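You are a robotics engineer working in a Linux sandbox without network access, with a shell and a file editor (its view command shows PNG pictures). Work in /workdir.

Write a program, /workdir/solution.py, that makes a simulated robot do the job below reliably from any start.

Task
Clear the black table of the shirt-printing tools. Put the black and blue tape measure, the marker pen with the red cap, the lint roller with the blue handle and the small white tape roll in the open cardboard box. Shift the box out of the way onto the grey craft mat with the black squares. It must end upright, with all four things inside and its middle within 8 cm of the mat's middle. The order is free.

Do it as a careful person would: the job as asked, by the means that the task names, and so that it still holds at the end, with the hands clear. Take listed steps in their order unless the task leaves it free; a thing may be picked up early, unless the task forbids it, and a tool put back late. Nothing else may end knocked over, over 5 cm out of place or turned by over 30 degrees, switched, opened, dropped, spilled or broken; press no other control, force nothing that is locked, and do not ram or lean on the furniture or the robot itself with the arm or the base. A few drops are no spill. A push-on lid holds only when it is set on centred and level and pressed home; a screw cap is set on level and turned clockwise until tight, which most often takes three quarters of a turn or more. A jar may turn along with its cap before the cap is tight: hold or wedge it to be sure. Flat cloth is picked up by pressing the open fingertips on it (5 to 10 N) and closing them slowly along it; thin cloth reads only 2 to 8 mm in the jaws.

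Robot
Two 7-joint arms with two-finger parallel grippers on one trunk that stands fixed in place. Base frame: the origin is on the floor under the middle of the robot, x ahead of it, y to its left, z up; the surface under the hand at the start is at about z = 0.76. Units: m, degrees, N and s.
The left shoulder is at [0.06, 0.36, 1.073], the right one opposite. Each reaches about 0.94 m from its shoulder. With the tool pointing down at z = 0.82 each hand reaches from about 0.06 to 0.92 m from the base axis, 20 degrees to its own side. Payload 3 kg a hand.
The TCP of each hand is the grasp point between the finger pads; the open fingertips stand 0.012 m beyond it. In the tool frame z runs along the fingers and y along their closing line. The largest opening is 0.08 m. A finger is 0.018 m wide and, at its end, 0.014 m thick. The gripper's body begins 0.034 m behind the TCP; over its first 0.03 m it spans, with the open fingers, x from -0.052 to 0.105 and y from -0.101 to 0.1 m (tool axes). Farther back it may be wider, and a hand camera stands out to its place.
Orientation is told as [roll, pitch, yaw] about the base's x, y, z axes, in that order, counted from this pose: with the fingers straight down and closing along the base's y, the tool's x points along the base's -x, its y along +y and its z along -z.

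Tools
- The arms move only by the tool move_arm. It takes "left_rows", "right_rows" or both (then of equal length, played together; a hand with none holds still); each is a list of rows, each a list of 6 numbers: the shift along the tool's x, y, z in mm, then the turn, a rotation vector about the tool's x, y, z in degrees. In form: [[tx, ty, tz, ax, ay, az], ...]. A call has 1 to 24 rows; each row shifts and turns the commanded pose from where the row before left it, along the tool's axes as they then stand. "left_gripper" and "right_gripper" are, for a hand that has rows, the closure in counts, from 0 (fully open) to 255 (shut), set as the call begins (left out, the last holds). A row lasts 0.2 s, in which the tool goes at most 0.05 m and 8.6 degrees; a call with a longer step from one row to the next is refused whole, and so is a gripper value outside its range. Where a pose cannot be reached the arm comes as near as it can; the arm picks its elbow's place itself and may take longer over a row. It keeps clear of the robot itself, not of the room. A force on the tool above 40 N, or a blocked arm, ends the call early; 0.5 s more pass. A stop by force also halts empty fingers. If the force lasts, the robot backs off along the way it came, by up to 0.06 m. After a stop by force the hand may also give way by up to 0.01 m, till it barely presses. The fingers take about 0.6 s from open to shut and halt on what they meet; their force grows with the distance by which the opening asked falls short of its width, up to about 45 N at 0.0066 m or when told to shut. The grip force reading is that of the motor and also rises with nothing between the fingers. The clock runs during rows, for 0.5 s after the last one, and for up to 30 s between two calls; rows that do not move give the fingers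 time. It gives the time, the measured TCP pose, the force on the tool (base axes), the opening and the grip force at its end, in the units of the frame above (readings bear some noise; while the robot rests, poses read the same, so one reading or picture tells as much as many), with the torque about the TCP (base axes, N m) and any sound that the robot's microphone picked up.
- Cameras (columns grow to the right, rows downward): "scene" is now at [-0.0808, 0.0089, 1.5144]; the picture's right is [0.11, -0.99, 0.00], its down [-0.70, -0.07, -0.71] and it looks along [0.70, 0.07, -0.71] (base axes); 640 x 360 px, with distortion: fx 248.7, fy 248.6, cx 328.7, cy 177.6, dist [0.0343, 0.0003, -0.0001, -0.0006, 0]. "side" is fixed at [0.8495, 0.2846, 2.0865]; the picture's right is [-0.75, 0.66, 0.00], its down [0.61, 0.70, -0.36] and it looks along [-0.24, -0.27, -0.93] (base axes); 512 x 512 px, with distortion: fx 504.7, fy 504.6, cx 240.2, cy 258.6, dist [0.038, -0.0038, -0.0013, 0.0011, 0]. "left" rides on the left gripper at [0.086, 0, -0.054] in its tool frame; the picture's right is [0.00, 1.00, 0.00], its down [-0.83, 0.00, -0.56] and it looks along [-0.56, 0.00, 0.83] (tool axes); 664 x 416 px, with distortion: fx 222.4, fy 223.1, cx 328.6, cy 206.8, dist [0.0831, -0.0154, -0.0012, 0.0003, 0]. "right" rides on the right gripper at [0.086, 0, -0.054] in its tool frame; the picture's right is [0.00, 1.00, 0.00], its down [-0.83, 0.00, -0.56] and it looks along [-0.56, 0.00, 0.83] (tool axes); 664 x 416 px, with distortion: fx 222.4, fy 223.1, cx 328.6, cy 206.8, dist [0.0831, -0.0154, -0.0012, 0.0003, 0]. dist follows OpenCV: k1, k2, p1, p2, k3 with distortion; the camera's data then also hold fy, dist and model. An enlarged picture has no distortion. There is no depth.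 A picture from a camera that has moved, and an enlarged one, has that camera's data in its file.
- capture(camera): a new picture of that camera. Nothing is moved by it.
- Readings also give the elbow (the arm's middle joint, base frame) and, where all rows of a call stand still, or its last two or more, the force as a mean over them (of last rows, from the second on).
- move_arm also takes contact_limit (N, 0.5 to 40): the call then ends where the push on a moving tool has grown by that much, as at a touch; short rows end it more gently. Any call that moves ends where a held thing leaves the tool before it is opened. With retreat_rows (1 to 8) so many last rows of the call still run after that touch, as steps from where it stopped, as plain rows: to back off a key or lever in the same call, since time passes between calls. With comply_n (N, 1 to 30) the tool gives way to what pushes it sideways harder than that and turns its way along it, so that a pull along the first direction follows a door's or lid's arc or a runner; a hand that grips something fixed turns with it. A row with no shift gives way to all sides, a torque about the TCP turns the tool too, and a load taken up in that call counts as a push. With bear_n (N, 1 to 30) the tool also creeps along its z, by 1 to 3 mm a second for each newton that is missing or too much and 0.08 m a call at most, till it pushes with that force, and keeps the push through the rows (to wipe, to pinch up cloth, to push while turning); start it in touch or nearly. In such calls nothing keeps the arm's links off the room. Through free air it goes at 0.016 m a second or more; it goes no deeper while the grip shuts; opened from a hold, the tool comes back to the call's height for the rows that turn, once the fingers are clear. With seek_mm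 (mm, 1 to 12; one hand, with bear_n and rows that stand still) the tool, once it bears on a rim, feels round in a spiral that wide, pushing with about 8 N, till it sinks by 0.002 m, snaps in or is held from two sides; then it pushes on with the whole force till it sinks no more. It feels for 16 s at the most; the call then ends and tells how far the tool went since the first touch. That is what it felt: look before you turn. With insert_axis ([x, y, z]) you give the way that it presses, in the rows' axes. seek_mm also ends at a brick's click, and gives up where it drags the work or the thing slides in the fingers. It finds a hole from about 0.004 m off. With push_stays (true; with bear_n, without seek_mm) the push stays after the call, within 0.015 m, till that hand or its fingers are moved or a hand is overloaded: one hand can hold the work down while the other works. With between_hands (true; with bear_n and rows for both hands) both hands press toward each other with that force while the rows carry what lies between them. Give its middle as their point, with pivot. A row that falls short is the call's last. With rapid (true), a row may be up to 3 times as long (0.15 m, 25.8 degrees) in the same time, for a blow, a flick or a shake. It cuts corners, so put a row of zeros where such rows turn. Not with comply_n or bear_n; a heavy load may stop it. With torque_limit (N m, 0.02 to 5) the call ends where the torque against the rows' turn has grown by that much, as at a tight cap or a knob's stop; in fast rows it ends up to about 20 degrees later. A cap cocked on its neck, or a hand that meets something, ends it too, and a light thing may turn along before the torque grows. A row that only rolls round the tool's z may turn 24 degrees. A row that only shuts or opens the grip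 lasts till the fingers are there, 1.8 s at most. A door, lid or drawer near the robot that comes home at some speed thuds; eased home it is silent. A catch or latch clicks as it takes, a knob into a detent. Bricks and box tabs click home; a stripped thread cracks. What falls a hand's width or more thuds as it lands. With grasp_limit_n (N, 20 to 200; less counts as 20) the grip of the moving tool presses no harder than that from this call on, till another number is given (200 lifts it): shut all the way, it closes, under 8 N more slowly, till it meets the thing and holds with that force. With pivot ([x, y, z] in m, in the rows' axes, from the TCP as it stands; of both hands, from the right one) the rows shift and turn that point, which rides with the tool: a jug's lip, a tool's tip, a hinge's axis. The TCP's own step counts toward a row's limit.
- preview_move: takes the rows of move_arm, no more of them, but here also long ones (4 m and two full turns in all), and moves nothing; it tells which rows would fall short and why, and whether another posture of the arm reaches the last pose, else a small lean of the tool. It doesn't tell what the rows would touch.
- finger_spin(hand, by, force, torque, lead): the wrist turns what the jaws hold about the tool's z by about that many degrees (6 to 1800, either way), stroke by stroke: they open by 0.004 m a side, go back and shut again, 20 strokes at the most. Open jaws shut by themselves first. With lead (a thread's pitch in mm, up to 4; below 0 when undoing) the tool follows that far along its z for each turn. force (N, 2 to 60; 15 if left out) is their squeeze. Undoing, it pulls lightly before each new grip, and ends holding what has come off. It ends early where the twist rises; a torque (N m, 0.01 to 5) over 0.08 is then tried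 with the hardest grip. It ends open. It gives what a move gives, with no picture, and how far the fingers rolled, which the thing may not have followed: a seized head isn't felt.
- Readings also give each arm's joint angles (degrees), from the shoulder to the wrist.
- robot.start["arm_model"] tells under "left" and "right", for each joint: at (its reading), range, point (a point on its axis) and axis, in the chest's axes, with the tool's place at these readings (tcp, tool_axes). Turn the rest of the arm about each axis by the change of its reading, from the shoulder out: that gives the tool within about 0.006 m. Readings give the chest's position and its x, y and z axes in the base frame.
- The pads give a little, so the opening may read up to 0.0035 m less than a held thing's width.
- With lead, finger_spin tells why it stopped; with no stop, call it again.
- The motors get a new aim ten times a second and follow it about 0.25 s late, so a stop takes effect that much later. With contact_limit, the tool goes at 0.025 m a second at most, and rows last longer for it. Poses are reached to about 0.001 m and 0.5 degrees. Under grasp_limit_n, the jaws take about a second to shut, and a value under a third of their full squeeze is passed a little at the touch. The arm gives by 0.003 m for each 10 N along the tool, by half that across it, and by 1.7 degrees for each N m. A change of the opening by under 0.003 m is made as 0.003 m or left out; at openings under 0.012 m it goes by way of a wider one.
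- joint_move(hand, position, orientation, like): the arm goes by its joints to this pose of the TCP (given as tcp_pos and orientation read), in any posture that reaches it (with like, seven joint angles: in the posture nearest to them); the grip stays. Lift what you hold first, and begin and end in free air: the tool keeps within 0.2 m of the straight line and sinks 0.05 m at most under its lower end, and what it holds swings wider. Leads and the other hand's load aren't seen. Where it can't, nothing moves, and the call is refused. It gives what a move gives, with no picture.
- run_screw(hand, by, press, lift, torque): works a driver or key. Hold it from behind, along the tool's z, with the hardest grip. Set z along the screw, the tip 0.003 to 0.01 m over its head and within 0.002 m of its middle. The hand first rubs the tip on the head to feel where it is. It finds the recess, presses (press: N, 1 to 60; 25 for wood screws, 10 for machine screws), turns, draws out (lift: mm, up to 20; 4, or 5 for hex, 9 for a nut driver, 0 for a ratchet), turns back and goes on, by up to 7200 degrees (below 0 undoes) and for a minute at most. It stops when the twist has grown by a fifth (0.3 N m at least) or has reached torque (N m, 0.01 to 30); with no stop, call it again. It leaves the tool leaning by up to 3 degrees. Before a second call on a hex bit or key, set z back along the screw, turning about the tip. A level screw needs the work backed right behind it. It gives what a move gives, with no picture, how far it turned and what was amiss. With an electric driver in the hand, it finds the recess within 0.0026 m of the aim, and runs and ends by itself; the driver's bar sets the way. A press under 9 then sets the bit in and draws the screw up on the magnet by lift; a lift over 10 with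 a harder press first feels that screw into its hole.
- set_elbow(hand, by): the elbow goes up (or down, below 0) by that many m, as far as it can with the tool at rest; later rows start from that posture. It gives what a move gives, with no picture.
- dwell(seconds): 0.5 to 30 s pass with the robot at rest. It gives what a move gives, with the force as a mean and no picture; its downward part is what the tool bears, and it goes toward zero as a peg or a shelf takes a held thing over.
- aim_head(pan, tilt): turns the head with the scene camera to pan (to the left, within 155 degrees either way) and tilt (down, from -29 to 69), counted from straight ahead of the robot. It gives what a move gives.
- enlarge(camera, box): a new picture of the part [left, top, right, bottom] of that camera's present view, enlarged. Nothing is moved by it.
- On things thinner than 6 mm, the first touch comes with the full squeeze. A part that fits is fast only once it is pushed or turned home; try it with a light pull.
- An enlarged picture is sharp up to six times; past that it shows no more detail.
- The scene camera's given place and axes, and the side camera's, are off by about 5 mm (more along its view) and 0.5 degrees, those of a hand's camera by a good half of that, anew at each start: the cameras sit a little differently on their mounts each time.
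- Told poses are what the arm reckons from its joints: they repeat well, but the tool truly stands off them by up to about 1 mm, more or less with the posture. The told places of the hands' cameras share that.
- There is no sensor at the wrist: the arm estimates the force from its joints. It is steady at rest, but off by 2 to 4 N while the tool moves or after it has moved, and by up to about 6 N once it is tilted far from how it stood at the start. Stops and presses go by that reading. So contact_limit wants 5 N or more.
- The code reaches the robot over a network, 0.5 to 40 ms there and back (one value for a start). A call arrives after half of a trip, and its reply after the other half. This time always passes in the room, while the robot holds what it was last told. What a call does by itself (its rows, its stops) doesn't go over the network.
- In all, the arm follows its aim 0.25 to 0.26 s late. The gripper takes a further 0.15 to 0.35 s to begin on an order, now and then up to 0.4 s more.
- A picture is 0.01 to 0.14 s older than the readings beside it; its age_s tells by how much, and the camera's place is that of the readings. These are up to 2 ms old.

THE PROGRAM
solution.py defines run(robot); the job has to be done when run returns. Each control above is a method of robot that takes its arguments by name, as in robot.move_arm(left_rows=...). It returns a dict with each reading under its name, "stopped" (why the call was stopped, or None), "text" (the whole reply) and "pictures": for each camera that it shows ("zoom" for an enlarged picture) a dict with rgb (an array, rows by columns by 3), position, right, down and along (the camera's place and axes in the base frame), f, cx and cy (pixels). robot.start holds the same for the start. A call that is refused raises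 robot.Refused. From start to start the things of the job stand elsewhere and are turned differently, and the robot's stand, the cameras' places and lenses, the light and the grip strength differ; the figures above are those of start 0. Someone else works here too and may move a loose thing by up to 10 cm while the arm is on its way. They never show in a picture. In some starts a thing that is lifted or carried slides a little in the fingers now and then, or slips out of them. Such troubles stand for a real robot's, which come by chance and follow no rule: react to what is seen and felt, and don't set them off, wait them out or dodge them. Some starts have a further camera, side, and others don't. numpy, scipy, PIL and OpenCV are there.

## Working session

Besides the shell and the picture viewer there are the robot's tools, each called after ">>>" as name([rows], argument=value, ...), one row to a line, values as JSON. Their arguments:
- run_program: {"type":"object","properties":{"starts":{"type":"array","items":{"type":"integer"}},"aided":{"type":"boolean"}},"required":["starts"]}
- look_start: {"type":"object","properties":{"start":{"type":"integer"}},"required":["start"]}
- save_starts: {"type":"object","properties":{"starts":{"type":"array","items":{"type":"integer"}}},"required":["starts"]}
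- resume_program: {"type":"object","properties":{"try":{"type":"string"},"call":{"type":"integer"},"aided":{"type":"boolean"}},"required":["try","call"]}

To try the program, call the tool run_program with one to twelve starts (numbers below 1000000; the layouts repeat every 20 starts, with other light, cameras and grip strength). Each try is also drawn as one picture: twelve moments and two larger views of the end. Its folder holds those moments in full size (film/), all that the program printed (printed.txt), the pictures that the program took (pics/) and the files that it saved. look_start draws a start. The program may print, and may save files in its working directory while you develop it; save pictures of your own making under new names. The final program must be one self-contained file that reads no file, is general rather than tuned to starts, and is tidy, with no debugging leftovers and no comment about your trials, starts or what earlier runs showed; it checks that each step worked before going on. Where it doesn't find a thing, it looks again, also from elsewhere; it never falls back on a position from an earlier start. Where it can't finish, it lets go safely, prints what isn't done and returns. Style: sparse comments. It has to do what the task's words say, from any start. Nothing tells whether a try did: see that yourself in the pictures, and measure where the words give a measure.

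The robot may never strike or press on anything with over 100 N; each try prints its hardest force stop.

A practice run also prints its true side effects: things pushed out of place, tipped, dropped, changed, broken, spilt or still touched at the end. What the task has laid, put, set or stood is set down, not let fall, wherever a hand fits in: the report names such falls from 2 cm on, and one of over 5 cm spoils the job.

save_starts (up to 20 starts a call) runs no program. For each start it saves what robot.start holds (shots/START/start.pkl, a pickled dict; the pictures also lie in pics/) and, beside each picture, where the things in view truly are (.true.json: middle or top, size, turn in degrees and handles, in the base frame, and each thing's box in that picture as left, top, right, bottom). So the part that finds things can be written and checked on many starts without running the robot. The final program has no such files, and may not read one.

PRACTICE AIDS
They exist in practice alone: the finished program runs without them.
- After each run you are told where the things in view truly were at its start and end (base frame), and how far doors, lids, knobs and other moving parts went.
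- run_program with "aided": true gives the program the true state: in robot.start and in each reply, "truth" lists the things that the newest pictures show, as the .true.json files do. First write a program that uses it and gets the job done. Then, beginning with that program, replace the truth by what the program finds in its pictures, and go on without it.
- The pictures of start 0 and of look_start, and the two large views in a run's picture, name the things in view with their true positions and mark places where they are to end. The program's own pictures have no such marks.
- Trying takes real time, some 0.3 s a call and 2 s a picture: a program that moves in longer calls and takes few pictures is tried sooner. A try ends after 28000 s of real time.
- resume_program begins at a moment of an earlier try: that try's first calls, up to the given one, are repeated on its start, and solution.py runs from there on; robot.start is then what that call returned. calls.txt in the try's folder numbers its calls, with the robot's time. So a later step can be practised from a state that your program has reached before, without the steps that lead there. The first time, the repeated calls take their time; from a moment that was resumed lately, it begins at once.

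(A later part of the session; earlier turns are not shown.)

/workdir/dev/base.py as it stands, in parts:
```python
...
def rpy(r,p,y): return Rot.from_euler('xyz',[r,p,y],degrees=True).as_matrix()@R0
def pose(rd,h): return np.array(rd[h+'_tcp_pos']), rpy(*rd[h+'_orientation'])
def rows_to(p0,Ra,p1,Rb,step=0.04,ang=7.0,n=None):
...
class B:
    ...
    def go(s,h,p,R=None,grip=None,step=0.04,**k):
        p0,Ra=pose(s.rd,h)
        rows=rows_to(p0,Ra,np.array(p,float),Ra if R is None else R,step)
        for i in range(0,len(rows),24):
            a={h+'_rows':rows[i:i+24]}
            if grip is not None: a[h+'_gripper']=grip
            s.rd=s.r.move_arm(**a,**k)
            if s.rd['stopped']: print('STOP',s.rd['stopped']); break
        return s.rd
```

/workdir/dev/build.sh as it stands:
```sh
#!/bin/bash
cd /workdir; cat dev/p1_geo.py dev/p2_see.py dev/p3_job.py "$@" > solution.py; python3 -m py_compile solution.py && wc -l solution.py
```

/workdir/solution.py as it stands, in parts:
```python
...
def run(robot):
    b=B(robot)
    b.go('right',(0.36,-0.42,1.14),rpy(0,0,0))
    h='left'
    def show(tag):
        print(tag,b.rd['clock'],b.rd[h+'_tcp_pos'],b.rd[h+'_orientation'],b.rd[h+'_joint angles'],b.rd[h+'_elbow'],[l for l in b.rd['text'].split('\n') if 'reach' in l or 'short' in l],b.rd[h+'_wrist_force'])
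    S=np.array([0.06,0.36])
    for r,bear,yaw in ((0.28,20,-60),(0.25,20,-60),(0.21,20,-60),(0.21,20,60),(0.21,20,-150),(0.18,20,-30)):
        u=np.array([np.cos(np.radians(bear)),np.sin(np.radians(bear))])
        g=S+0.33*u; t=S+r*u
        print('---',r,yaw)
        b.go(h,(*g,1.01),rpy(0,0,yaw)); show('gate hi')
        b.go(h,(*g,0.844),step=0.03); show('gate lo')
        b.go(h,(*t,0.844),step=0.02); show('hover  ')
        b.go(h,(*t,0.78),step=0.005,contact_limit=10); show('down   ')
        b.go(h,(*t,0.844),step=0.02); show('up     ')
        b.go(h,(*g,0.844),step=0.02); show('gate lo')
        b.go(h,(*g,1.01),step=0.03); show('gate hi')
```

View /workdir/pics/m2.png

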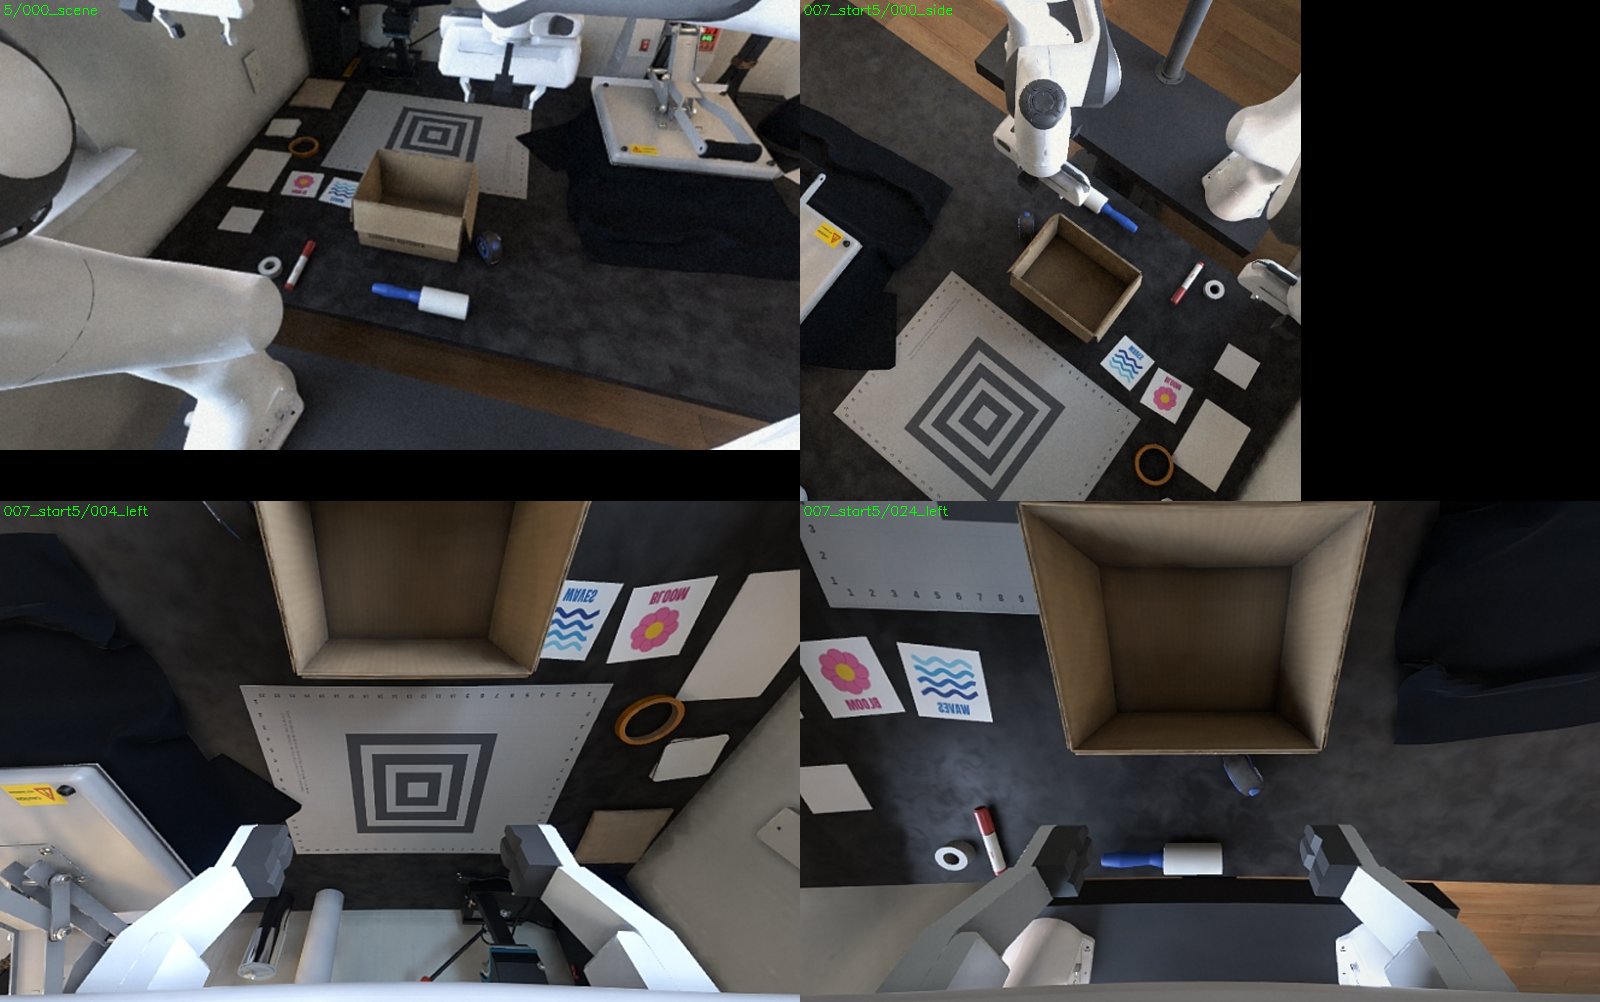

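```bash
cd /workdir; cp -r dev dev_v1; cat > dev/p1_geo.py <<'EOF'
"""Packs four tools into the cardboard box and shifts the box onto the craft mat.

The empty box is first lifted off whatever it rests on and set down where the hands
reach into it. It is loaded there and then carried to the middle of the mat.
"""
import collections
import itertools

import cv2
import numpy as np
from scipy.optimize import least_squares, minimize
from scipy.spatial.transform import Rotation

TABLE = 0.76
BOX_HEIGHT = 0.16
RIM = TABLE + BOX_HEIGHT
FLOOR = TABLE + 0.007
# Half sizes, across and along the box.
BOX_INNER = np.array([0.091, 0.121])
BOX_WALL = np.array([0.095, 0.125])
BOX_RIM = np.array([0.0985, 0.128])
BOX_FLAPS = np.array([0.117, 0.146])
MAT_HALF = np.array([0.232, 0.311])

TOOL_DOWN = np.diag([-1.0, 1.0, -1.0])
FULL_OPENING = 0.08
TRAVEL_Z = 1.01
BOX_VIEW_Z = 1.07

RING, MARKER, ROLLER, MEASURE = 'white tape roll', 'marker pen', 'lint roller', 'tape measure'
ORDER = [RING, MARKER, ROLLER, MEASURE]
CORNERS = np.array([[1, 1], [-1, 1], [-1, -1], [1, -1]])


class GiveUp(Exception):
    pass


def rotation(roll=0.0, pitch=0.0, yaw=0.0):
    return Rotation.from_euler('xyz', [roll, pitch, yaw], degrees=True).as_matrix()


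def wrap(angle, period=360.0):
    return (angle + period / 2) % period - period / 2


def heading(vector):
    return float(np.degrees(np.arctan2(vector[1], vector[0])))


def at_height(point, z):
    return np.array([point[0], point[1], z])


def flat_distance(a, b):
    return float(np.hypot(a[0] - b[0], a[1] - b[1]))


class Pose:
    def __init__(self, position, axes):
        self.p, self.R = np.array(position, float), axes

    @classmethod
    def level(cls, position, yaw):
        return cls(position, rotation(yaw=yaw))

    @property
    def yaw(self):
        return heading(self.R[:, 0])

    @property
    def tilt(self):
        return float(np.degrees(np.arccos(min(self.R[2, 2], 1))))

    def apply(self, points):
        return np.asarray(points) @ self.R.T + self.p

    def inverse(self):
        return Pose(-self.R.T @ self.p, self.R.T)

    def __matmul__(self, other):
        return Pose(self.apply(other.p), self.R @ other.R)

    def backed_to(self, z):
        """This pose, shifted along its own upright axis to that height."""
        return Pose(self.p + self.R[:, 2] * (z - self.p[2]) / self.R[2, 2], self.R)


# ---------------------------------------------------------------- room for the hand

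# Spheres (x, y, z, radius) that fill each thing.
SPHERES = {
    RING: np.array([[0.016 * np.cos(a), 0.016 * np.sin(a), 0, 0.009] for a in np.arange(10) * np.pi / 5]),
    MARKER: np.array([[x, 0, 0, 0.009] for x in np.linspace(-0.059, 0.059, 11)]),
    ROLLER: np.array([[x, 0, 0, 0.026] for x in np.linspace(0.03, 0.082, 5)]
                     + [[x, y, 0, 0.003] for x in (0.009, 0.105) for y in (-0.023, 0.023)]
                     + [[x, 0, 0, 0.013] for x in np.linspace(-0.085, 0.0, 7)] + [[-0.099, 0, 0, 0.0105]]),
    MEASURE: np.array([[x, 0, z, 0.016] for x in (-0.02, 0, 0.02) for z in (-0.0175, 0, 0.0175)]),
}


def columns(name, pose, side=1):
    """Upright columns (x, y, z, radius) round a thing; z is their top, or with side -1 their foot."""
    radii = SPHERES[name][:, 3]
    return np.column_stack([pose.apply(SPHERES[name][:, :3]) + np.outer(side * radii, [0, 0, 1]), radii])


def hand_columns(opening):
    """Columns (x, y, foot, radius) of the upright hand about its TCP; the camera is towards -x."""
    body = [[0, y, 0.034, 0.021] for y in np.linspace(-0.08, 0.08, 11)]
    body += [[0.011 * sx, 0.096 * sy, 0.034, 0.006] for sx, sy in CORNERS]
    block = [[0.047, y, 0.036, 0.006] for y in (-0.01, 0.01)] + [[0.033, 0, 0.036, 0.017]]
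    camera = [[-0.102, y, 0.045, 0.006] for y in (-0.007, 0.007)] + [[-0.086, 0, 0.034, 0.016], [-0.05, 0, 0.06, 0.015]]
    wrist = [[0, 0, 0.1, 0.045], [0, 0.06, 0.1, 0.035]]
    fingers = [[0, s * (opening / 2 + out), foot, radius] for s in (-1, 1)
               for out, foot, radius in ((0.006, -0.012, 0.0095), (0.015, 0.008, 0.012))]
    return np.array(body + block + camera + wrist + fingers)


def outline(half, z, count):
    corners = CORNERS * half
    sides = [np.linspace(a, b, count, endpoint=False) for a, b in zip(corners, np.roll(corners, 1, 0))]
    return np.column_stack([np.vstack(sides), np.full(4 * count, z)])


def box_columns(box):
    """Columns along the walls and the flaps that hang outside them."""
    points = np.vstack([outline(BOX_WALL, BOX_HEIGHT, 24), outline(BOX_FLAPS - 0.006, BOX_HEIGHT - 0.04, 24)])
    return np.column_stack([box.apply(points), np.full(len(points), 0.007)])


def clearance(moving, frame, obstacles):
    """The least gap between columns lowered to this frame and standing columns; below 0 they overlap."""
    if not obstacles:
        return np.inf
    fixed, feet = np.vstack(obstacles), frame.apply(moving[:, :3])
    beside = np.hypot(feet[:, :1] - fixed[:, 0], feet[:, 1:2] - fixed[:, 1]) - moving[:, 3:] - fixed[:, 3]
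    return float(np.maximum(beside, feet[:, 2:] - fixed[:, 2]).min())


def gap_beside_box(middle, obstacles):
    """The least gap between standing columns and the walls of a box that stands square at this place."""
    if not obstacles:
        return np.inf
    fixed = np.vstack(obstacles)
    return float(((np.abs(fixed[:, :2] - middle) - BOX_WALL).max(1) - fixed[:, 3]).min())


class Room:
    """Where in the box the TCP may be, for these columns turned by this angle."""

    def __init__(self, moving, angle):
        xy = moving[:, :2] @ rotation(yaw=angle)[:2, :2].T
        low = -BOX_INNER - (xy - moving[:, 3:]).min(0)
        high = BOX_INNER - (xy + moving[:, 3:]).max(0)
        self.middle, self.play = (low + high) / 2, (high - low) / 2

    def spot(self, share):
        return self.middle + np.array(share) * np.maximum(self.play - 0.002, 0)


Hold = collections.namedtuple('Hold', 'yaw ahead up width cost')
Grasp = collections.namedtuple('Grasp', 'arm frame angles width opening gap cost')
Place = collections.namedtuple('Place', 'angle yaw room spot usual')


def holds(name, pose):
    """Ways to take a thing as it lies, such that it then fits into the box with the hand."""
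    flips = (0, 180)
    if name == MARKER:
        return [Hold(pose.yaw + flip, ahead, 0.006, 0.017, abs(ahead - 0.015))
                for flip in flips for ahead in (0.015, 0.005, 0.03, 0.045)]
    if name == ROLLER:
        return [Hold(pose.yaw, 0.012, 0, 0.052, 0), Hold(pose.yaw + 180, -0.012, 0, 0.052, 0.02)]
    if name == RING and abs(pose.R[2, 2]) > 0.7:
        return [Hold(yaw, 0, 0.007, 0.05, 0) for yaw in range(-180, 180, 15)]
    if name == RING:
        return [Hold(heading(pose.R[:, 2]) + 90 + flip, 0, 0.012, 0.018, 0) for flip in flips]
    if abs(pose.R[2, 1]) < 0.7:
        return [Hold(heading(pose.R[:, 1]) + 90 + flip, ahead, 0.012, 0.032, abs(ahead + 0.01))
                for flip in flips for ahead in (-0.01, 0.0)]
    return [Hold(heading(pose.R[:, 2]) + 90 + flip, 0, 0.003, 0.067, 0) for flip in flips]
EOF
cat > dev/p3_job.py <<'EOF'


# ---------------------------------------------------------------- arms

# The wrist may be this near to the shoulder and this far from it; beyond, the hand has to lean.
WRIST_SPAN = (0.235, 0.7)
LEANS = sorted((0.004 * abs(roll) + 0.0015 * abs(pitch), roll, pitch)
               for roll in range(-14, 15, 7) for pitch in range(-24, 25, 6))
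Load = collections.namedtuple('Load', 'name pose width grasp')


class Arm:
    def __init__(self, robot, name, side):
        self.robot, self.name, self.side = robot, name, side
        self.shoulder = np.add(robot.start['arm_model'][name]['point'][0], robot.start['chest position'])
        self.load = None
        self.read(robot.start)
        self.pos, self.angles = self.read_pos, self.read_angles

    def read(self, reply):
        self.read_pos = np.array(reply[self.name + '_tcp_pos'])
        self.read_angles = np.array(reply[self.name + '_orientation'])
        self.width = reply[self.name + '_grip_width']

    @property
    def frame(self):
        return Pose(self.read_pos, rotation(*self.read_angles))

    def wrist_span(self, frame):
        x, y, z = frame.inverse().apply(self.shoulder)
        return np.hypot(np.hypot(x, y) - 0.088, z - 0.207)

    def reaches(self, frame, heights):
        return all(WRIST_SPAN[0] <= self.wrist_span(frame.backed_to(z)) <= WRIST_SPAN[1] for z in heights)

    def within_reach(self, point, angles=(0, 0, 0)):
        frame = Pose(point, rotation(*angles))
        outward = at_height(frame.p - self.shoulder, 0) / flat_distance(frame.p, self.shoulder)
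        for _ in range(8):
            span = self.wrist_span(frame)
            frame.p += outward * (np.clip(span, *WRIST_SPAN) - span)
        return frame.p

    def wrist_yaw(self, point, yaw):
        """The same yaw, counted as the wrist's range allows it at that point, or None."""
        middle = heading(point - self.shoulder) - 45 * self.side
        turn = wrap(yaw - middle)
        return middle + turn if abs(turn) < 145 else None

    def send(self, rows, **options):
        reply = self.robot.move_arm(**{self.name + '_rows': rows}, **options)
        self.read(reply)
        return not reply['stopped']

    def follow(self, path, length, angles, step, touch, opening):
        """Moves along path(0..1) and turns on the way; False if it was stopped or fell short."""
        angles = self.angles if angles is None else np.array(angles, float)
        count = int(np.ceil(max(length / step, np.linalg.norm(angles - self.angles) / 7.5, 1)))
        points, turns = [path(k / count) for k in range(count + 1)], np.linspace(self.angles, angles, count + 1)
        axes = [rotation(*turn) @ TOOL_DOWN for turn in turns]
        rows = [np.r_[1000 * axes[k].T @ (points[k + 1] - points[k]),
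                      Rotation.from_matrix(axes[k].T @ axes[k + 1]).as_rotvec(degrees=True)].tolist()
                for k in range(count)]
        options = {} if touch is None else {'contact_limit': touch}
        if opening is not None:
            options[self.name + '_gripper'] = self.counts(opening)
        for first in range(0, count, 24):
            last = min(first + 24, count)
            free = self.send(rows[first:last], **options)
            self.pos, self.angles = points[last], turns[last]
            lag = wrap(self.read_angles - self.angles)
            if not free or np.linalg.norm(self.read_pos - self.pos) > 0.005 or np.abs(lag).max() > 2.5:
                self.pos, self.angles = self.read_pos, self.angles + lag
                return False
        return True

    def move(self, goal, angles=None, step=0.04, touch=None, opening=None):
        start, shift = self.pos, goal - self.pos
        return self.follow(lambda share: start + share * shift, np.linalg.norm(shift), angles, step, touch, opening)

    def to_height(self, z, **options):
        """Moves along the fingers to that height."""
        return self.move(Pose(self.pos, rotation(*self.angles)).backed_to(z).p, **options)

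    def travel(self, goal, angles, opening=None):
        """Rises above the box and swings round the shoulder to the goal, or as near as the arm reaches."""
        if self.pos[2] < TRAVEL_Z - 0.02 and not self.to_height(TRAVEL_Z, step=0.03):
            return False
        start, end = [np.array([np.hypot(x, y), np.arctan2(y, x), z])
                      for x, y, z in (self.pos - self.shoulder, self.within_reach(goal, angles) - self.shoulder)]

        def arc(share):
            radius, bearing, z = start + share * (end - start)
            return self.shoulder + [radius * np.cos(bearing), radius * np.sin(bearing), z]

        length = np.linalg.norm((end - start) * [1, max(start[0], end[0]), 1])
        return self.follow(arc, length, angles, 0.04, None, opening)

    @staticmethod
    def counts(opening):
        return int(round(255 * np.clip(1 - opening / FULL_OPENING, 0, 1)))

    def grip(self, opening):
        self.send([[0.0] * 6], **{self.name + '_gripper': self.counts(opening)})
        if self.width < min(opening, FULL_OPENING) - 0.004:
            self.send([[0.0] * 6] * 3)

    def still_holds(self):
        if self.load and self.width < self.load.width / 2:
            self.load = None
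        return self.load is not None

    def park(self):
        home = np.array([0.36, 0.42 * self.side, 1.14])
        for _ in range(2):
            if np.linalg.norm(self.pos - home) > 0.02:
                self.travel(home, (0, 0, 0))

    def put_back(self):
        """Sets the load down where it was taken from."""
        grasp = self.load.grasp
        self.travel(grasp.frame.backed_to(TRAVEL_Z).p, grasp.angles)
        self.move(grasp.frame.p, step=0.005, touch=8)
        self.grip(grasp.opening)
        self.load = None


# ---------------------------------------------------------------- the job

ROLLER_ANGLE = 46.5
# The hand's angle to the box and its share of the play, across and along, at each thing's usual place.
USUAL_PLACE = {RING: (-30, (1, 1)), MARKER: (0, (1, -1)), ROLLER: (-ROLLER_ANGLE, (0, 1)), MEASURE: (180, (-1, -1))}
# The flat things are then pushed to the box's ends, from the first share to the second.
SWEEP = {RING: ((-1, -1), (1, 1)), MARKER: ((-1, 1), (-1, -1))}
# Points that the camera is brought over to see the table.
NEAR_TABLE = [(0.365, 0.26), (0.365, -0.24)]
WHOLE_TABLE = [(0.33, 0.0), (0.6, 0.45), (0.33, 0.5), (0.33, -0.48), (0.8, 0.3), (0.6, -0.3)]
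BOX_GRIP_DEPTH = 0.027
BOX_LIFT = 0.035


class Job:
    def __init__(self, robot):
        self.robot = robot
        self.left, self.right = self.arms = Arm(robot, 'left', 1), Arm(robot, 'right', -1)
        self.mat = self.box = None
        self.loose = {}
        self.packed = {}
        self.failed = collections.defaultdict(list)

    def use(self, arm):
        for other in self.arms:
            if other is not arm:
                other.park()
        return arm

    def free_arm_for(self, point):
        free = [arm for arm in self.arms if not arm.still_holds()]
        return self.use(min(free, key=lambda arm: flat_distance(point, arm.shoulder) - 0.06 * arm.side))

    # ---- looking

    def look(self, arm):
        return View(self.robot.capture(camera=arm.name)['pictures'][arm.name], arm)

    def look_over(self, point, facing_robot=False):
        """A view from straight above the point, or from as near as the arm gets."""
        arm = self.free_arm_for(point)
        angles = (0, 25, 0)
        if facing_robot or point[0] > 0.55:
            angles = (0, 14, arm.side * max(-180, arm.side * heading(point - arm.shoulder[:2]) - 185))
        arm.travel(at_height(point, 1.17) - rotation(*angles) @ CAMERA_IN_HAND, angles, opening=FULL_OPENING)
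        return self.look(arm)

    def note_things(self, view, names):
        """Takes in where this view shows the named things; gives the names of those that it shows."""
        seen = see_things(view, names, self.box)
        for name, pose in seen.items():
            local = self.box.inverse() @ pose
            if np.all(np.abs(local.p[:2]) < BOX_INNER) and pose.p[2] < RIM:
                self.packed[name] = local
                self.loose.pop(name, None)
            else:
                self.loose[name] = pose
                self.packed.pop(name, None)
        return set(seen)

    def missing(self):
        return [name for name in ORDER if name not in self.loose and name not in self.packed]

    def unpacked(self):
        return [name for name in ORDER if name not in self.packed]

    def survey(self):
        for point in NEAR_TABLE:
            self.note_things(self.look_over(point), self.unpacked())

    def search(self):
        """Looks in and round the box and all over the table until nothing is missing."""
        beside = [(-0.2, 0), (0, 0), (0, 0.22), (0, -0.22), (0.15, 0), (0.05, 0.08), (-0.05, -0.08)]
        for point in [self.box.p[:2] + offset for offset in beside] + NEAR_TABLE + WHOLE_TABLE:
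            if self.missing():
                self.note_things(self.look_over(point), self.unpacked())

    def find_mat(self):
        for arm, position, yaw in ((self.left, (0.62, 0.14, 1.15), 0), (self.right, (0.6, -0.1, 1.2), 20),
                                   (self.left, (0.55, 0.35, 1.25), -20)):
            self.use(arm).travel(position, (0, 0, yaw), opening=FULL_OPENING)
            view = self.look(arm)
            self.box = self.box or see_box(view)
            mat = see_mat(view, self.box)
            if mat is not None:
                self.mat = mat
                return
        raise GiveUp('the mat was not found')

    def find_box(self):
        """Measures the box from above, after a search if it is not where it was."""
        for point in ([self.box.p[:2]] if self.box else []) + [(0.5, 0.1), (0.7, 0.1)] + NEAR_TABLE + WHOLE_TABLE:
            for _ in range(3):
                view = self.look_over(point, facing_robot=True)
                box = see_box(view)
                if box is None:
                    break
                self.box = box
                if flat_distance(box.p, point) < 0.04:
                    return view
                point = box.p[:2]
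        raise GiveUp('the box was not found')

    # ---- shifting the box

    def obstacles(self, but=None):
        return [columns(name, pose) for name, pose in self.loose.items() if name != but]

    def box_route(self, start, end):
        """The way points of the box's middle, and how high it has to be carried."""
        tall = [thing for thing in self.obstacles() if thing[:, 2].max() > TABLE + BOX_LIFT - 0.01]
        least = min(gap_beside_box(start, tall) - 0.002, 0.015)
        for corner in ((start + end) / 2, np.array([end[0], start[1]]), np.array([start[0], end[1]])):
            way = np.vstack([np.linspace(start, corner, 10), np.linspace(corner, end, 10)])
            if min(gap_beside_box(point, tall) for point in way) >= least:
                return [corner, end], BOX_LIFT
        return [(start + end) / 2, end], np.vstack(tall)[:, 2].max() - TABLE + 0.02

    def take_box(self, arm):
        """Grips the box by the middle of its near wall."""
        for z in (TRAVEL_Z, RIM + 0.03):
            tcp = self.box.apply([-BOX_WALL[0] - 0.001, 0, BOX_HEIGHT - BOX_GRIP_DEPTH])
            angles = (0, 0, self.box.yaw - 90 * arm.side)
            above = arm.within_reach(at_height(tcp, z + tcp[2] + BOX_GRIP_DEPTH - RIM))
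            if not (arm.travel if z == TRAVEL_Z else arm.move)(above, angles, opening=0.07):
                return False
        box = see_box(self.look(arm), self.box)
        if box is None or flat_distance(box.p, self.box.p) > 0.02:
            return False
        if not arm.move(tcp, step=0.004, touch=8):
            if arm.pos[2] > tcp[2] + 0.015:
                return False
            arm.to_height(arm.pos[2] + 0.004)
        arm.grip(0)
        return 0.006 < arm.width < 0.022

    def carry_box(self, arm, goal):
        """Lifts the gripped box and sets it down square at the goal, or sooner if it slides in the fingers."""
        firm, to_wall = arm.width - 0.004, np.array([-BOX_WALL[0] - 0.004, 0])
        way, lift = self.box_route(self.box.p[:2], goal)
        rest = RIM - BOX_GRIP_DEPTH + 0.001
        going = arm.to_height(rest + lift, step=0.01)
        for point in way:
            going = going and arm.move(arm.within_reach(at_height(point + to_wall, rest + lift)),
                                       (0, 0, -90 * arm.side), step=0.02) and arm.width > firm
        if arm.width > 0.003:
            arm.to_height(rest, step=0.003, touch=8)
        self.box = Pose.level(at_height(arm.pos[:2] - to_wall, TABLE), 0)

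    def bring_box(self, goal, tolerance):
        for _ in range(10):
            arm = self.free_arm_for(self.box.p)
            if self.take_box(arm):
                self.carry_box(arm, goal)
            arm.grip(0.07)
            view = self.find_box()
            if flat_distance(self.box.p, goal) < tolerance:
                self.note_things(view, list(self.packed))
                return
        raise GiveUp('the box could not be shifted')

    def loading_spot(self, names, away_from=None):
        """The clear place for the box, near the mat's edge, at which most of these things can be loaded."""
        usual = np.array([self.mat[0] - MAT_HALF[0] - 0.04, np.clip(self.mat[1], -0.04, 0.04)])
        offsets = sorted(itertools.product(np.arange(-2, 5) * 0.04, np.arange(-4, 7) * 0.04), key=np.linalg.norm)
        best = (), None
        for spot in usual + np.array(offsets):
            box = Pose.level(at_height(spot, TABLE), 0)
            if (spot[1] < self.mat[1] - 0.27 or gap_beside_box(spot, self.obstacles()) < 0.025
                    or not any(self.can_load(arm, box) for arm in self.arms)
                    or (away_from is not None and flat_distance(spot, away_from) < 0.15)):
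                continue
            loadable = tuple(any(grasp.gap > 0.008 for grasp in self.grasps(name, box, [])) for name in names)
            if best[1] is None or loadable > best[0]:
                best = loadable, spot
            if all(loadable):
                break
        if best[1] is None:
            raise GiveUp('there is no room for the box')
        return best[1]

    # ---- picking up

    @staticmethod
    def can_load(arm, box):
        return flat_distance(box.p, arm.shoulder) < 0.745

    def grasps(self, name, box, others, arms=None):
        """Every grasp that an arm can make and then bring into this box, with the least lean."""
        pose, obstacles = self.loose[name], [box_columns(box)]
        for arm in [arm for arm in arms or self.arms if self.can_load(arm, box)]:
            for hold, (spare, dearer) in itertools.product(holds(name, pose), ((0.03, 0), (0.014, 0.02))):
                yaw = arm.wrist_yaw(pose.p, hold.yaw)
                if yaw is None:
                    continue
                opening = min(hold.width + spare, FULL_OPENING)
                hand, point = hand_columns(opening), Pose.level(pose.p, yaw).apply([hold.ahead, 0, 0])
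                for lean_cost, roll, pitch in LEANS:
                    frame = Pose(point, rotation(roll, pitch, yaw))
                    lowest = (frame.apply(hand[:, :3])[:, 2] - hand[:, 3] * np.sin(np.radians(frame.tilt))).min()
                    up = max(hold.up, TABLE + 0.002 - lowest)
                    frame = frame.backed_to(point[2] + up)
                    if up < hold.up + 0.006 and arm.reaches(frame, np.linspace(frame.p[2], TRAVEL_Z, 7)):
                        gap = min(clearance(hand, frame.backed_to(z), obstacles) for z in (frame.p[2], RIM - 0.05))
                        if gap > 0.002:
                            gap = min(gap, clearance(hand, frame, others), 0.012)
                            cost = hold.cost + dearer + lean_cost + 5 * (up - hold.up) - 8 * gap
                            yield Grasp(arm, frame, (roll, pitch, yaw), hold.width, opening, gap, cost)
                        break

    def plan_grasp(self, name, ready_arm=None):
        """The best grasp, or None; an arm that is ready over the thing turns as little as it can."""
        def cost(grasp):
            arm, yaw = grasp.arm, grasp.angles[2]
            turn = abs(yaw - arm.angles[2]) / 2e3 if ready_arm else abs(yaw + 30 * arm.side) / 2e4
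            across = max(0, 0.1 - arm.side * grasp.frame.p[1]) - 0.08 * arm.side
            repeats = sum(old.arm is arm and flat_distance(old.frame.p, grasp.frame.p) < 0.01
                          and abs(old.angles[2] - yaw) < 20 for old in self.failed[name])
            return grasp.cost + turn + 0.5 * across + 0.04 * repeats

        grasps = self.grasps(name, self.box, self.obstacles(but=name), ready_arm and [ready_arm])
        return min(grasps, key=cost, default=None)

    def sight_grasp(self, arm, name):
        """Looks afresh at the thing under the hand and plans anew; None if it is gone or hemmed in."""
        if name not in self.note_things(self.look(arm), list(self.loose)):
            del self.loose[name]
        return self.plan_grasp(name, arm) if name in self.loose else None

    def pick(self, name, grasp):
        arm = self.use(grasp.arm)
        # Seen from the side, a thing shows more of itself than from straight above.
        sides = grasp.frame.backed_to(TRAVEL_Z).apply([[0, -0.08, 0], [0, 0.08, 0]])
        aside = min(sides, key=lambda point: abs(flat_distance(point, arm.shoulder) - 0.5))
        arm.travel(at_height(aside, TRAVEL_Z), grasp.angles, opening=FULL_OPENING)
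        grasp = self.sight_grasp(arm, name)
        if grasp is None:
            return False
        hover = grasp.frame.p[2] + 0.07
        if not (arm.travel(grasp.frame.backed_to(TRAVEL_Z).p, grasp.angles, opening=grasp.opening)
                and arm.to_height(hover, step=0.03)):
            return False
        grasp = self.sight_grasp(arm, name)
        if grasp is None:
            return False
        above = grasp.frame.backed_to(hover).p
        if flat_distance(above, arm.pos) > 0.025 or np.abs(grasp.angles - arm.angles).max() > 20:
            return False
        if not arm.move(above, grasp.angles, opening=grasp.opening):
            return False
        if not arm.move(grasp.frame.p, step=0.005, touch=10):
            if arm.pos[2] > grasp.frame.p[2] + 0.004:
                return False
            arm.to_height(arm.pos[2] + 0.003)
        in_hand = Pose(arm.read_pos, rotation(0, *arm.read_angles[1:])).inverse() @ self.loose[name]
        in_hand.p[1] = 0
        arm.grip(0)
        if abs(arm.width - grasp.width) > 0.007:
            arm.grip(grasp.opening)
            return False
        del self.loose[name]
        arm.load = Load(name, in_hand, arm.width, grasp)
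        arm.to_height(TRAVEL_Z, step=0.025)
        return True

    # ---- packing

    def in_box(self, xy, z):
        return at_height(self.box.apply(at_height(xy, 0)), z)

    def plan_place(self, arm, blocked):
        """The hand's angle to the box and the TCP's spot in it that leave the load most room, or None."""
        name = arm.load.name
        load = columns(name, arm.load.pose, -1)
        moving = np.vstack([hand_columns(arm.load.width + 0.008), load])
        z = FLOOR - TABLE - min(load[:, 2].min(), -0.012)
        obstacles = [columns(other, pose) for other, pose in self.packed.items()]
        angles = (-ROLLER_ANGLE, ROLLER_ANGLE) if name == ROLLER else (-30, -15, 0, 15, 30)
        best = -np.inf, None
        for angle in (angle + flip for angle in angles for flip in (0, 180)):
            room, yaw = Room(moving, angle), arm.wrist_yaw(self.box.p, self.box.yaw + angle)
            if yaw is None or room.play.min() < -0.002:
                continue
            for share in itertools.product((-1, 0, 1), repeat=2):
                spot = at_height(room.spot(share), z)
                if not (arm.reaches(Pose.level(self.in_box(spot, 0), 0), [FLOOR, RIM - 0.05])
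                        and arm.reaches(Pose.level(self.in_box(room.middle, 0), 0), [RIM + 0.06])):
                    continue
                usual = (angle, share) == USUAL_PLACE[name]
                worth = min(clearance(moving, Pose.level(spot, angle), obstacles), 0.008)
                worth += 0.008 * usual + 0.1 * min(room.play.min(), 0.008) - 0.01 * blocked.count(angle)
                if worth > best[0]:
                    best = worth, Place(angle, yaw, room, spot, usual)
        return best[1]

    def lower_into_box(self, arm, place):
        middle, angles = place.room.middle, (0, 0, place.yaw)
        if arm.load.name == ROLLER:
            # The roller passes the rim more lengthwise than the hand behind it can.
            entry = (0, 0, place.yaw + np.sign(wrap(place.angle, 180)) * 12)
            if not (arm.move(self.in_box(middle, RIM + 0.06), entry) and arm.to_height(RIM - 0.022, step=0.005, touch=8)):
                return False
        inside = (arm.move(self.in_box(middle, min(arm.pos[2], RIM + 0.07)), angles)
                  and arm.to_height(RIM - 0.05, step=0.005, touch=8)
                  and arm.move(self.in_box(place.spot, RIM - 0.05), step=0.01))
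        if not inside:
            return False
        # A load that was taken aslant meets the floor early and is then pressed level.
        rest = FLOOR + arm.load.grasp.frame.p[2] - TABLE
        if not arm.to_height(rest, step=0.004, touch=8) and arm.pos[2] > rest + 0.008 and arm.still_holds():
            arm.to_height(rest, step=0.002, touch=8)
        return arm.pos[2] < rest + 0.03

    def sweep(self, arm, angle, start, end):
        """Pushes a flat thing to the box's end with the back of a finger, to leave the middle free."""
        room = Room(hand_columns(0), angle)
        over, low = FLOOR + 0.04, FLOOR + 0.0165
        if arm.to_height(over) and arm.move(self.in_box(room.spot(start), over), step=0.01, opening=0):
            arm.grip(0)
            if arm.to_height(low, step=0.004, touch=8) and arm.move(self.in_box(room.spot(end), low), step=0.005, touch=12):
                arm.grip(0.07)

    def set_down(self, arm, place):
        name = arm.load.name
        if self.lower_into_box(arm, place) and arm.still_holds():
            self.packed[name] = self.box.inverse() @ arm.frame @ arm.load.pose
            arm.grip(arm.load.width + 0.012)
            arm.load = None
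            if place.usual and name in SWEEP:
                self.sweep(arm, place.angle, *SWEEP[name])
        if arm.pos[2] < RIM - 0.045:
            arm.to_height(RIM - 0.05, step=0.015)
            arm.move(self.in_box(place.room.middle, RIM - 0.05), step=0.01)
        arm.to_height(TRAVEL_Z, step=0.025)

    def stow(self, arm):
        blocked = []
        for _ in range(7):
            if not arm.still_holds():
                break
            place = self.plan_place(arm, blocked)
            if place is None:
                self.bring_box(self.loading_spot([]), 0.03)
                continue
            self.use(arm).travel(self.in_box(place.room.middle, BOX_VIEW_Z), (0, 0, place.yaw))
            if not arm.still_holds():
                break
            box = see_box(self.look(arm), self.box)
            if box is None or flat_distance(box.p, self.box.p) > 0.02:
                self.find_box()
                continue
            self.box = box
            place = self.plan_place(arm, blocked) or place
            self.set_down(arm, place)
            blocked.append(place.angle)
        if arm.still_holds():
            arm.put_back()
        arm.travel(at_height(arm.pos, BOX_VIEW_Z), (0, 0, arm.angles[2]), opening=FULL_OPENING)
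        view = self.look(arm)
        self.box = see_box(view, self.box) or self.box
        self.note_things(view, ORDER)

    def load_next(self):
        """One step towards an empty table; False if none is left to take."""
        names = sorted(self.loose, key=lambda name: (len(self.failed[name]) // 3, ORDER.index(name)))
        for least_gap in (-0.001, -np.inf):
            for name in names:
                grasp = self.plan_grasp(name)
                if grasp is None:
                    spot = self.loading_spot([name] + [other for other in names if other != name])
                    if flat_distance(spot, self.box.p) > 0.03:
                        self.bring_box(spot, 0.03)
                        return True
                elif grasp.gap > least_gap:
                    if self.pick(name, grasp):
                        self.stow(grasp.arm)
                    else:
                        self.failed[name].append(grasp)
                    return True
        return False

    def pack(self):
        for _ in range(2):
            for _ in range(30):
                self.search()
                if not self.load_next():
                    break
            if not self.missing():
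                return
            # What is still missing may be hidden by the box.
            self.bring_box(self.loading_spot([], away_from=self.box.p), 0.05)

    def do(self):
        self.find_mat()
        self.find_box()
        self.survey()
        self.bring_box(self.loading_spot([name for name in ORDER if name in self.loose]), 0.03)
        if self.missing():
            self.survey()
        self.pack()
        self.find_mat()
        self.find_box()
        self.bring_box(self.mat, 0.05)

    def let_go(self):
        for arm in self.arms:
            if arm.still_holds():
                self.use(arm)
                arm.put_back()
            arm.park()


def run(robot):
    job = Job(robot)
    try:
        job.do()
    except (GiveUp, robot.Refused) as reason:
        print('Not done: the box is not on the mat;', reason)
    for name in job.unpacked():
        print('Not done: the', name, 'is not in the box')
    job.let_go()
EOF
cat > dev/p2_see.py <<'EOF'


CAMERA_IN_HAND = np.array([-0.086, 0, 0.054])
class View:
    def __init__(self, picture, arm):
        pass
EOF
cat > dev/hook_log.py <<'EOF'


# ======== dev hooks: logging
import json, inspect
LOG=[]
def _who():
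    return '<'.join([f.function for f in inspect.stack()[2:8] if f.function not in('move','to_height','travel','follow','look','_look','run','do')][:2])
def _pose(p): return None if p is None else [p.p.tolist(),p.R.tolist()]
def _look(self, arm):
    r=self.robot.capture(camera=arm.name)
    T={t['name']:t for t in r.get('truth',[]) if 'yaw' in t or t['name']=='sticky roll'}
    LOG.append(dict(who=_who(),hand=arm.name,tcp=arm.read_pos.tolist(),rpy=arm.read_angles.tolist(),width=arm.width,box=_pose(self.box),
        loose={k:_pose(v) for k,v in self.loose.items()},packed={k:_pose(v) for k,v in self.packed.items()},
        load=arm.load and [arm.load.name,arm.load.pose.p.tolist(),arm.load.pose.R.tolist()],truth=T))
    json.dump(LOG,open('log.json','w'))
    LOGF.write(f"   look #{len(LOG)-1} {_who()}\n")
    v=View(r['pictures'][arm.name],arm); v.truth=T
    return v
Job.look=_look
def send(self,rows,**o):
    reply=self.robot.move_arm(**{self.name+'_rows':rows},**o); self.read(reply)
    who=_who(); short=[l[:150] for l in reply['text'].split('\n') if 'out of reach' in l or 'sound' in l]
    LOGF.write(f"{reply['clock']} {who} {self.name} {len(rows)} {o} {self.read_pos} {self.read_angles.tolist()} w={self.width} F={reply[self.name+'_wrist_force']} q={[round(x) for x in reply[self.name+'_joint angles']]} {(reply['stopped'] or '')[:90]} {short or ''}\n"); LOGF.flush()
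    if reply['stopped'] or short: print(reply['clock'],who,self.load and self.load.name,self.read_pos,self.width,(reply['stopped'] or '').split(': ',1)[-1][:28],short or '')
    return not reply['stopped']
Arm.send=send
LOGF=open('moves.txt','w')
EOF
cat > dev/hook_truth.py <<'EOF'


# ======== dev hooks: truth instead of vision
def see_things(view,names,box):
    out={}; T=view.truth
    for n in names:
        if n in T:
            t=T[n]; R=rotation(yaw=t['yaw']); h=t['foot_top_z'][1]-t['foot_top_z'][0]
            if n==MEASURE and h<0.05: R=R@rotation(roll=90)
            if n==RING and h>0.04: R=R@rotation(roll=90)
            out[n]=Pose(t['centre'],R)
    return out
def see_box(view,prior=None):
    t=view.truth.get('open cardboard box')
    if not t: return None
    yaw=wrap(t['yaw']+90,180)
    R=rotation(pitch=t['tilt'] if t['tilt']>1 else 0,yaw=yaw)
    return Pose(np.array(t['centre'])+R@[0.003,0.002,-0.08],R)
def see_mat(view,box): return np.array(view.truth['craft mat']['centre'][:2])
EOF
bash dev/build.sh dev/hook_log.py dev/hook_truth.py
```

```text
782 solution.py
```

>>> run_program(starts=[2,5,10,16], aided=true)

```text
start 2: the program ran to its end; ended at 473 s after 341 calls; force stops 0; side effects: none; picture: runs/010_start2/film.png
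truly, at the start (base frame, m): tape measure middle [0.308, -0.414, 0.793], turned 176.0 degrees; open cardboard box middle [0.487, 0.008, 0.84], turned -90.0 degrees; marker pen middle [0.305, 0.142, 0.769], turned 87.0 degrees; lint roller middle [0.267, -0.05, 0.786], turned -90.0 degrees; white tape roll middle [0.268, 0.325, 0.769], turned 62.0 degrees; craft mat middle [0.89, 0.04, 0.761], turned -90.0 degrees; flower transfer middle [0.57, 0.37, 0.76], its own corners [[0.515, 0.414, 0.76], [0.526, 0.315, 0.76], [0.625, 0.325, 0.76], [0.615, 0.425, 0.76]], 100% lying open; wave transfer middle [0.565, 0.245, 0.76], its own corners [[0.52, 0.299, 0.76], [0.511, 0.199, 0.76], [0.61, 0.191, 0.76], [0.619, 0.29, 0.76]], 100% lying open
truly, at the end (base frame, m): tape measure middle [0.831, 0.033, 0.801], turned -174.0 degrees; open cardboard box middle [0.875, 0.044, 0.842], turned -90.0 degrees; marker pen middle [0.853, 0.004, 0.777], turned -150.0 degrees; lint roller middle [0.888, 0.075, 0.794], turned 135.0 degrees; white tape roll middle [0.904, -0.002, 0.785], turned -100.0 degrees; craft mat middle [0.89, 0.04, 0.761], turned -90.0 degrees; blank fabric patch middle [0.4, 0.47, 0.761], its own corners [[0.357, 0.512, 0.761], [0.363, 0.422, 0.761], [0.443, 0.428, 0.761], [0.437, 0.518, 0.761]], 100% lying open; flower transfer middle [0.57, 0.37, 0.76], its own corners [[0.515, 0.414, 0.76], [0.526, 0.315, 0.76], [0.625, 0.325, 0.76], [0.615, 0.425, 0.76]], 100% lying open
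truly, parts that move: sticky roll turns from 0 (shut) to 360 (open) degrees: 0 at the start, 0 to 79.8 on the way, 79.8 at the end; heat press handle turns from 0 (shut) to 76 (open) degrees: -0 at the start, -0 to -0 on the way, -0 at the end
d meet the other arm; short by 0.024 m and 7.0 degrees)']
335.6 lower_into_box<set_down white tape roll [0.3014 0.2931 1.0098] 0.0492  ['right hand out of reach, approached as far as the arm can: row 1 (row 1: the arm would meet the other arm; short by 0.024 m and 7.0 degrees)']
337.0 stow<load_next white tape roll [0.3012 0.2923 1.0101] 0.0492  ['right hand out of reach, approached as far as the arm can: row 1 (row 1: the arm would meet the other arm; short by 0.022 m and 7.0 degrees)']
337.7 lower_into_box<set_down white tape roll [0.3013 0.2923 1.0101] 0.0492  ['right hand out of reach, approached as far as the arm can: row 1 (row 1: the arm would meet the other arm; short by 0.021 m and 7.0 degrees)']
339.2 stow<load_next white tape roll [0.3013 0.2923 1.0101] 0.0492  ['right hand out of reach, approached as far as the arm can: row 1 (row 1: the arm would meet the other arm; short by 0.037 m and 4.0 degrees)']
339.9 lower_into_box<set_down white tape roll [0.3013 0.2923 1.01  ] 0.0492  ['right hand out of reach, approached as far as the arm can: row 1 (row 1: the arm would meet the other arm; short by 0.039 m and 5.0 degrees)']
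341.3 stow<load_next white tape roll [0.3013 0.2922 1.0101] 0.0492  ['right hand out of reach, approached as far as the arm can: row 1 (row 1: the arm would meet the other arm; short by 0.037 m and 7.0 degrees)']
342.1 lower_into_box<set_down white tape roll [0.3013 0.2922 1.0101] 0.0492  ['right hand out of reach, approached as far as the arm can: row 1 (row 1: the arm would meet the other arm; short by 0.036 m and 7.0 degrees)']
359.4 stow<load_next None [0.2682 0.3158 1.0123] 0.08  ['right hand out of reach, approached as far as the arm can: row 1 (row 1: the arm would meet the other arm; short by 0.026 m and 0.0 degrees)']
360.6 pick<load_next None [0.2309 0.2581 1.0106] 0.08  ['right hand out of reach, approached as far as the arm can: row 3 (row 3: the arm would meet the other arm; short by 0.015 m and 0.0 degrees)']
401.6 lower_into_box<set_down white tape roll [0.6444 0.0675 0.8333] 0.0483 the force on the tool change 
402.9 lower_into_box<set_down white tape roll [0.6447 0.0676 0.8332] 0.0483 the force on the tool change 
420.8 lower_into_box<set_down white tape roll [0.6371 0.0159 0.8038] 0.0481 the force on the tool change 
422.0 lower_into_box<set_down white tape roll [0.6371 0.0159 0.8038] 0.0481 the force on the tool change 
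461.1 carry_box<bring_box None [0.7781 0.0475 0.8938] 0.0154 the force on the tool change

start 5: the program ran to its end; ended at 259 s after 145 calls; force stops 0; side effects: none; picture: runs/010_start5/film.png
truly, at the start (base frame, m): tape measure middle [0.491, -0.034, 0.793], turned -145.0 degrees; open cardboard box middle [0.537, 0.158, 0.84], turned -90.0 degrees; marker pen middle [0.349, 0.398, 0.769], turned 1.0 degrees; lint roller middle [0.318, 0.1, 0.786], turned -90.0 degrees; white tape roll middle [0.322, 0.464, 0.769], turned -112.0 degrees; craft mat middle [0.94, 0.19, 0.761], turned -90.0 degrees; sticky roll middle [0.318, 0.046, 0.786], turned to 0.0 degrees (shut 0.0, open 360.0)
truly, at the end (base frame, m): tape measure middle [0.88, 0.177, 0.801], turned 0.0 degrees; open cardboard box middle [0.925, 0.192, 0.842], turned -90.0 degrees; marker pen middle [0.947, 0.124, 0.776], turned 0.0 degrees; lint roller middle [0.92, 0.231, 0.794], turned -47.0 degrees; white tape roll middle [0.983, 0.287, 0.777], turned -29.0 degrees; craft mat middle [0.94, 0.19, 0.761], turned -90.0 degrees; blank fabric patch middle [0.45, 0.62, 0.761], its own corners [[0.407, 0.662, 0.761], [0.413, 0.572, 0.761], [0.493, 0.578, 0.761], [0.487, 0.668, 0.761]], 100% lying open
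truly, parts that move: sticky roll turns from 0 (shut) to 360 (open) degrees: 0 at the start, -0.3 to 0 on the way, -0.3 at the end
81.1 lower_into_box<set_down white tape roll [0.6926 0.104  0.7893] 0.0489 the force on the tool change

start 10: the program ran to its end; ended at 282 s after 156 calls; force stops 0; side effects: none; picture: runs/010_start10/film.png
truly, at the start (base frame, m): tape measure middle [0.361, -0.338, 0.793], turned -72.0 degrees; open cardboard box middle [0.537, 0.108, 0.84], turned -90.0 degrees; marker pen middle [0.292, 0.492, 0.769], turned 81.0 degrees; lint roller middle [0.318, 0.05, 0.786], turned -90.0 degrees; white tape roll middle [0.432, 0.265, 0.769], turned 35.0 degrees; craft mat middle [0.94, 0.14, 0.761], turned -90.0 degrees
truly, at the end (base frame, m): tape measure middle [0.871, 0.13, 0.801], turned 0.0 degrees; open cardboard box middle [0.912, 0.146, 0.842], turned -90.0 degrees; marker pen middle [0.934, 0.073, 0.776], turned 0.0 degrees; lint roller middle [0.909, 0.184, 0.794], turned -48.0 degrees; white tape roll middle [0.973, 0.238, 0.777], turned 47.0 degrees; craft mat middle [0.94, 0.14, 0.761], turned -90.0 degrees; blank fabric patch middle [0.45, 0.57, 0.761], its own corners [[0.407, 0.612, 0.761], [0.413, 0.522, 0.761], [0.493, 0.528, 0.761], [0.487, 0.618, 0.761]], 100% lying open
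truly, parts that move: sticky roll turns from 0 (shut) to 360 (open) degrees: 0 at the start, -1.4 to 0 on the way, -1.4 at the end
42.4 carry_box<bring_box None [0.5696 0.0403 0.899 ] 0.0139 the force on the tool change 
227.9 lower_into_box<set_down tape measure [0.636  0.0244 0.8173] 0.0319 the force on the tool change

start 16: the program ran to its end; ended at 263 s after 147 calls; force stops 0; side effects: none; picture: runs/010_start16/film.png
truly, at the start (base frame, m): tape measure middle [0.304, -0.371, 0.793], turned 43.0 degrees; open cardboard box middle [0.486, 0.103, 0.85], turned -90.0 degrees; marker pen middle [0.384, 0.406, 0.769], turned -72.0 degrees; lint roller middle [0.268, 0.05, 0.786], turned -90.0 degrees; white tape roll middle [0.422, 0.23, 0.769], turned -31.0 degrees; craft mat middle [0.89, 0.14, 0.761], turned -90.0 degrees; wave transfer middle [0.565, 0.345, 0.76], its own corners [[0.52, 0.399, 0.76], [0.511, 0.299, 0.76], [0.611, 0.291, 0.76], [0.619, 0.39, 0.76]], 100% lying open
truly, at the end (base frame, m): tape measure middle [0.838, 0.12, 0.801], turned -180.0 degrees; open cardboard box middle [0.889, 0.136, 0.842], turned -90.0 degrees; marker pen middle [0.912, 0.063, 0.776], turned 0.0 degrees; lint roller middle [0.884, 0.169, 0.794], turned -48.0 degrees; white tape roll middle [0.948, 0.229, 0.777], turned -29.0 degrees; craft mat middle [0.89, 0.14, 0.761], turned -90.0 degrees; blank fabric patch middle [0.4, 0.57, 0.761], its own corners [[0.357, 0.612, 0.761], [0.363, 0.522, 0.761], [0.443, 0.528, 0.761], [0.437, 0.618, 0.761]], 100% lying open; flower transfer middle [0.57, 0.47, 0.76], its own corners [[0.515, 0.514, 0.76], [0.526, 0.415, 0.76], [0.625, 0.425, 0.76], [0.615, 0.525, 0.76]], 100%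 lying open; wave transfer middle [0.565, 0.345, 0.76], its own corners [[0.52, 0.399, 0.76], [0.511, 0.299, 0.76], [0.611, 0.291, 0.76], [0.619, 0.39, 0.76]], 100% lying open
truly, parts that move: sticky roll turns from 0 (shut) to 360 (open) degrees: 0 at the start, 0 to 1.6 on the way, 1.6 at the end
37.6 carry_box<bring_box None [0.519  0.04   0.8994] 0.0136 the force on the tool change 
207.9 lower_into_box<set_down tape measure [0.5853 0.0184 0.8217] 0.0319 the force on the tool change 
209.1 lower_into_box<set_down tape measure [0.5852 0.0185 0.8217] 0.0319 the force on the tool change
```

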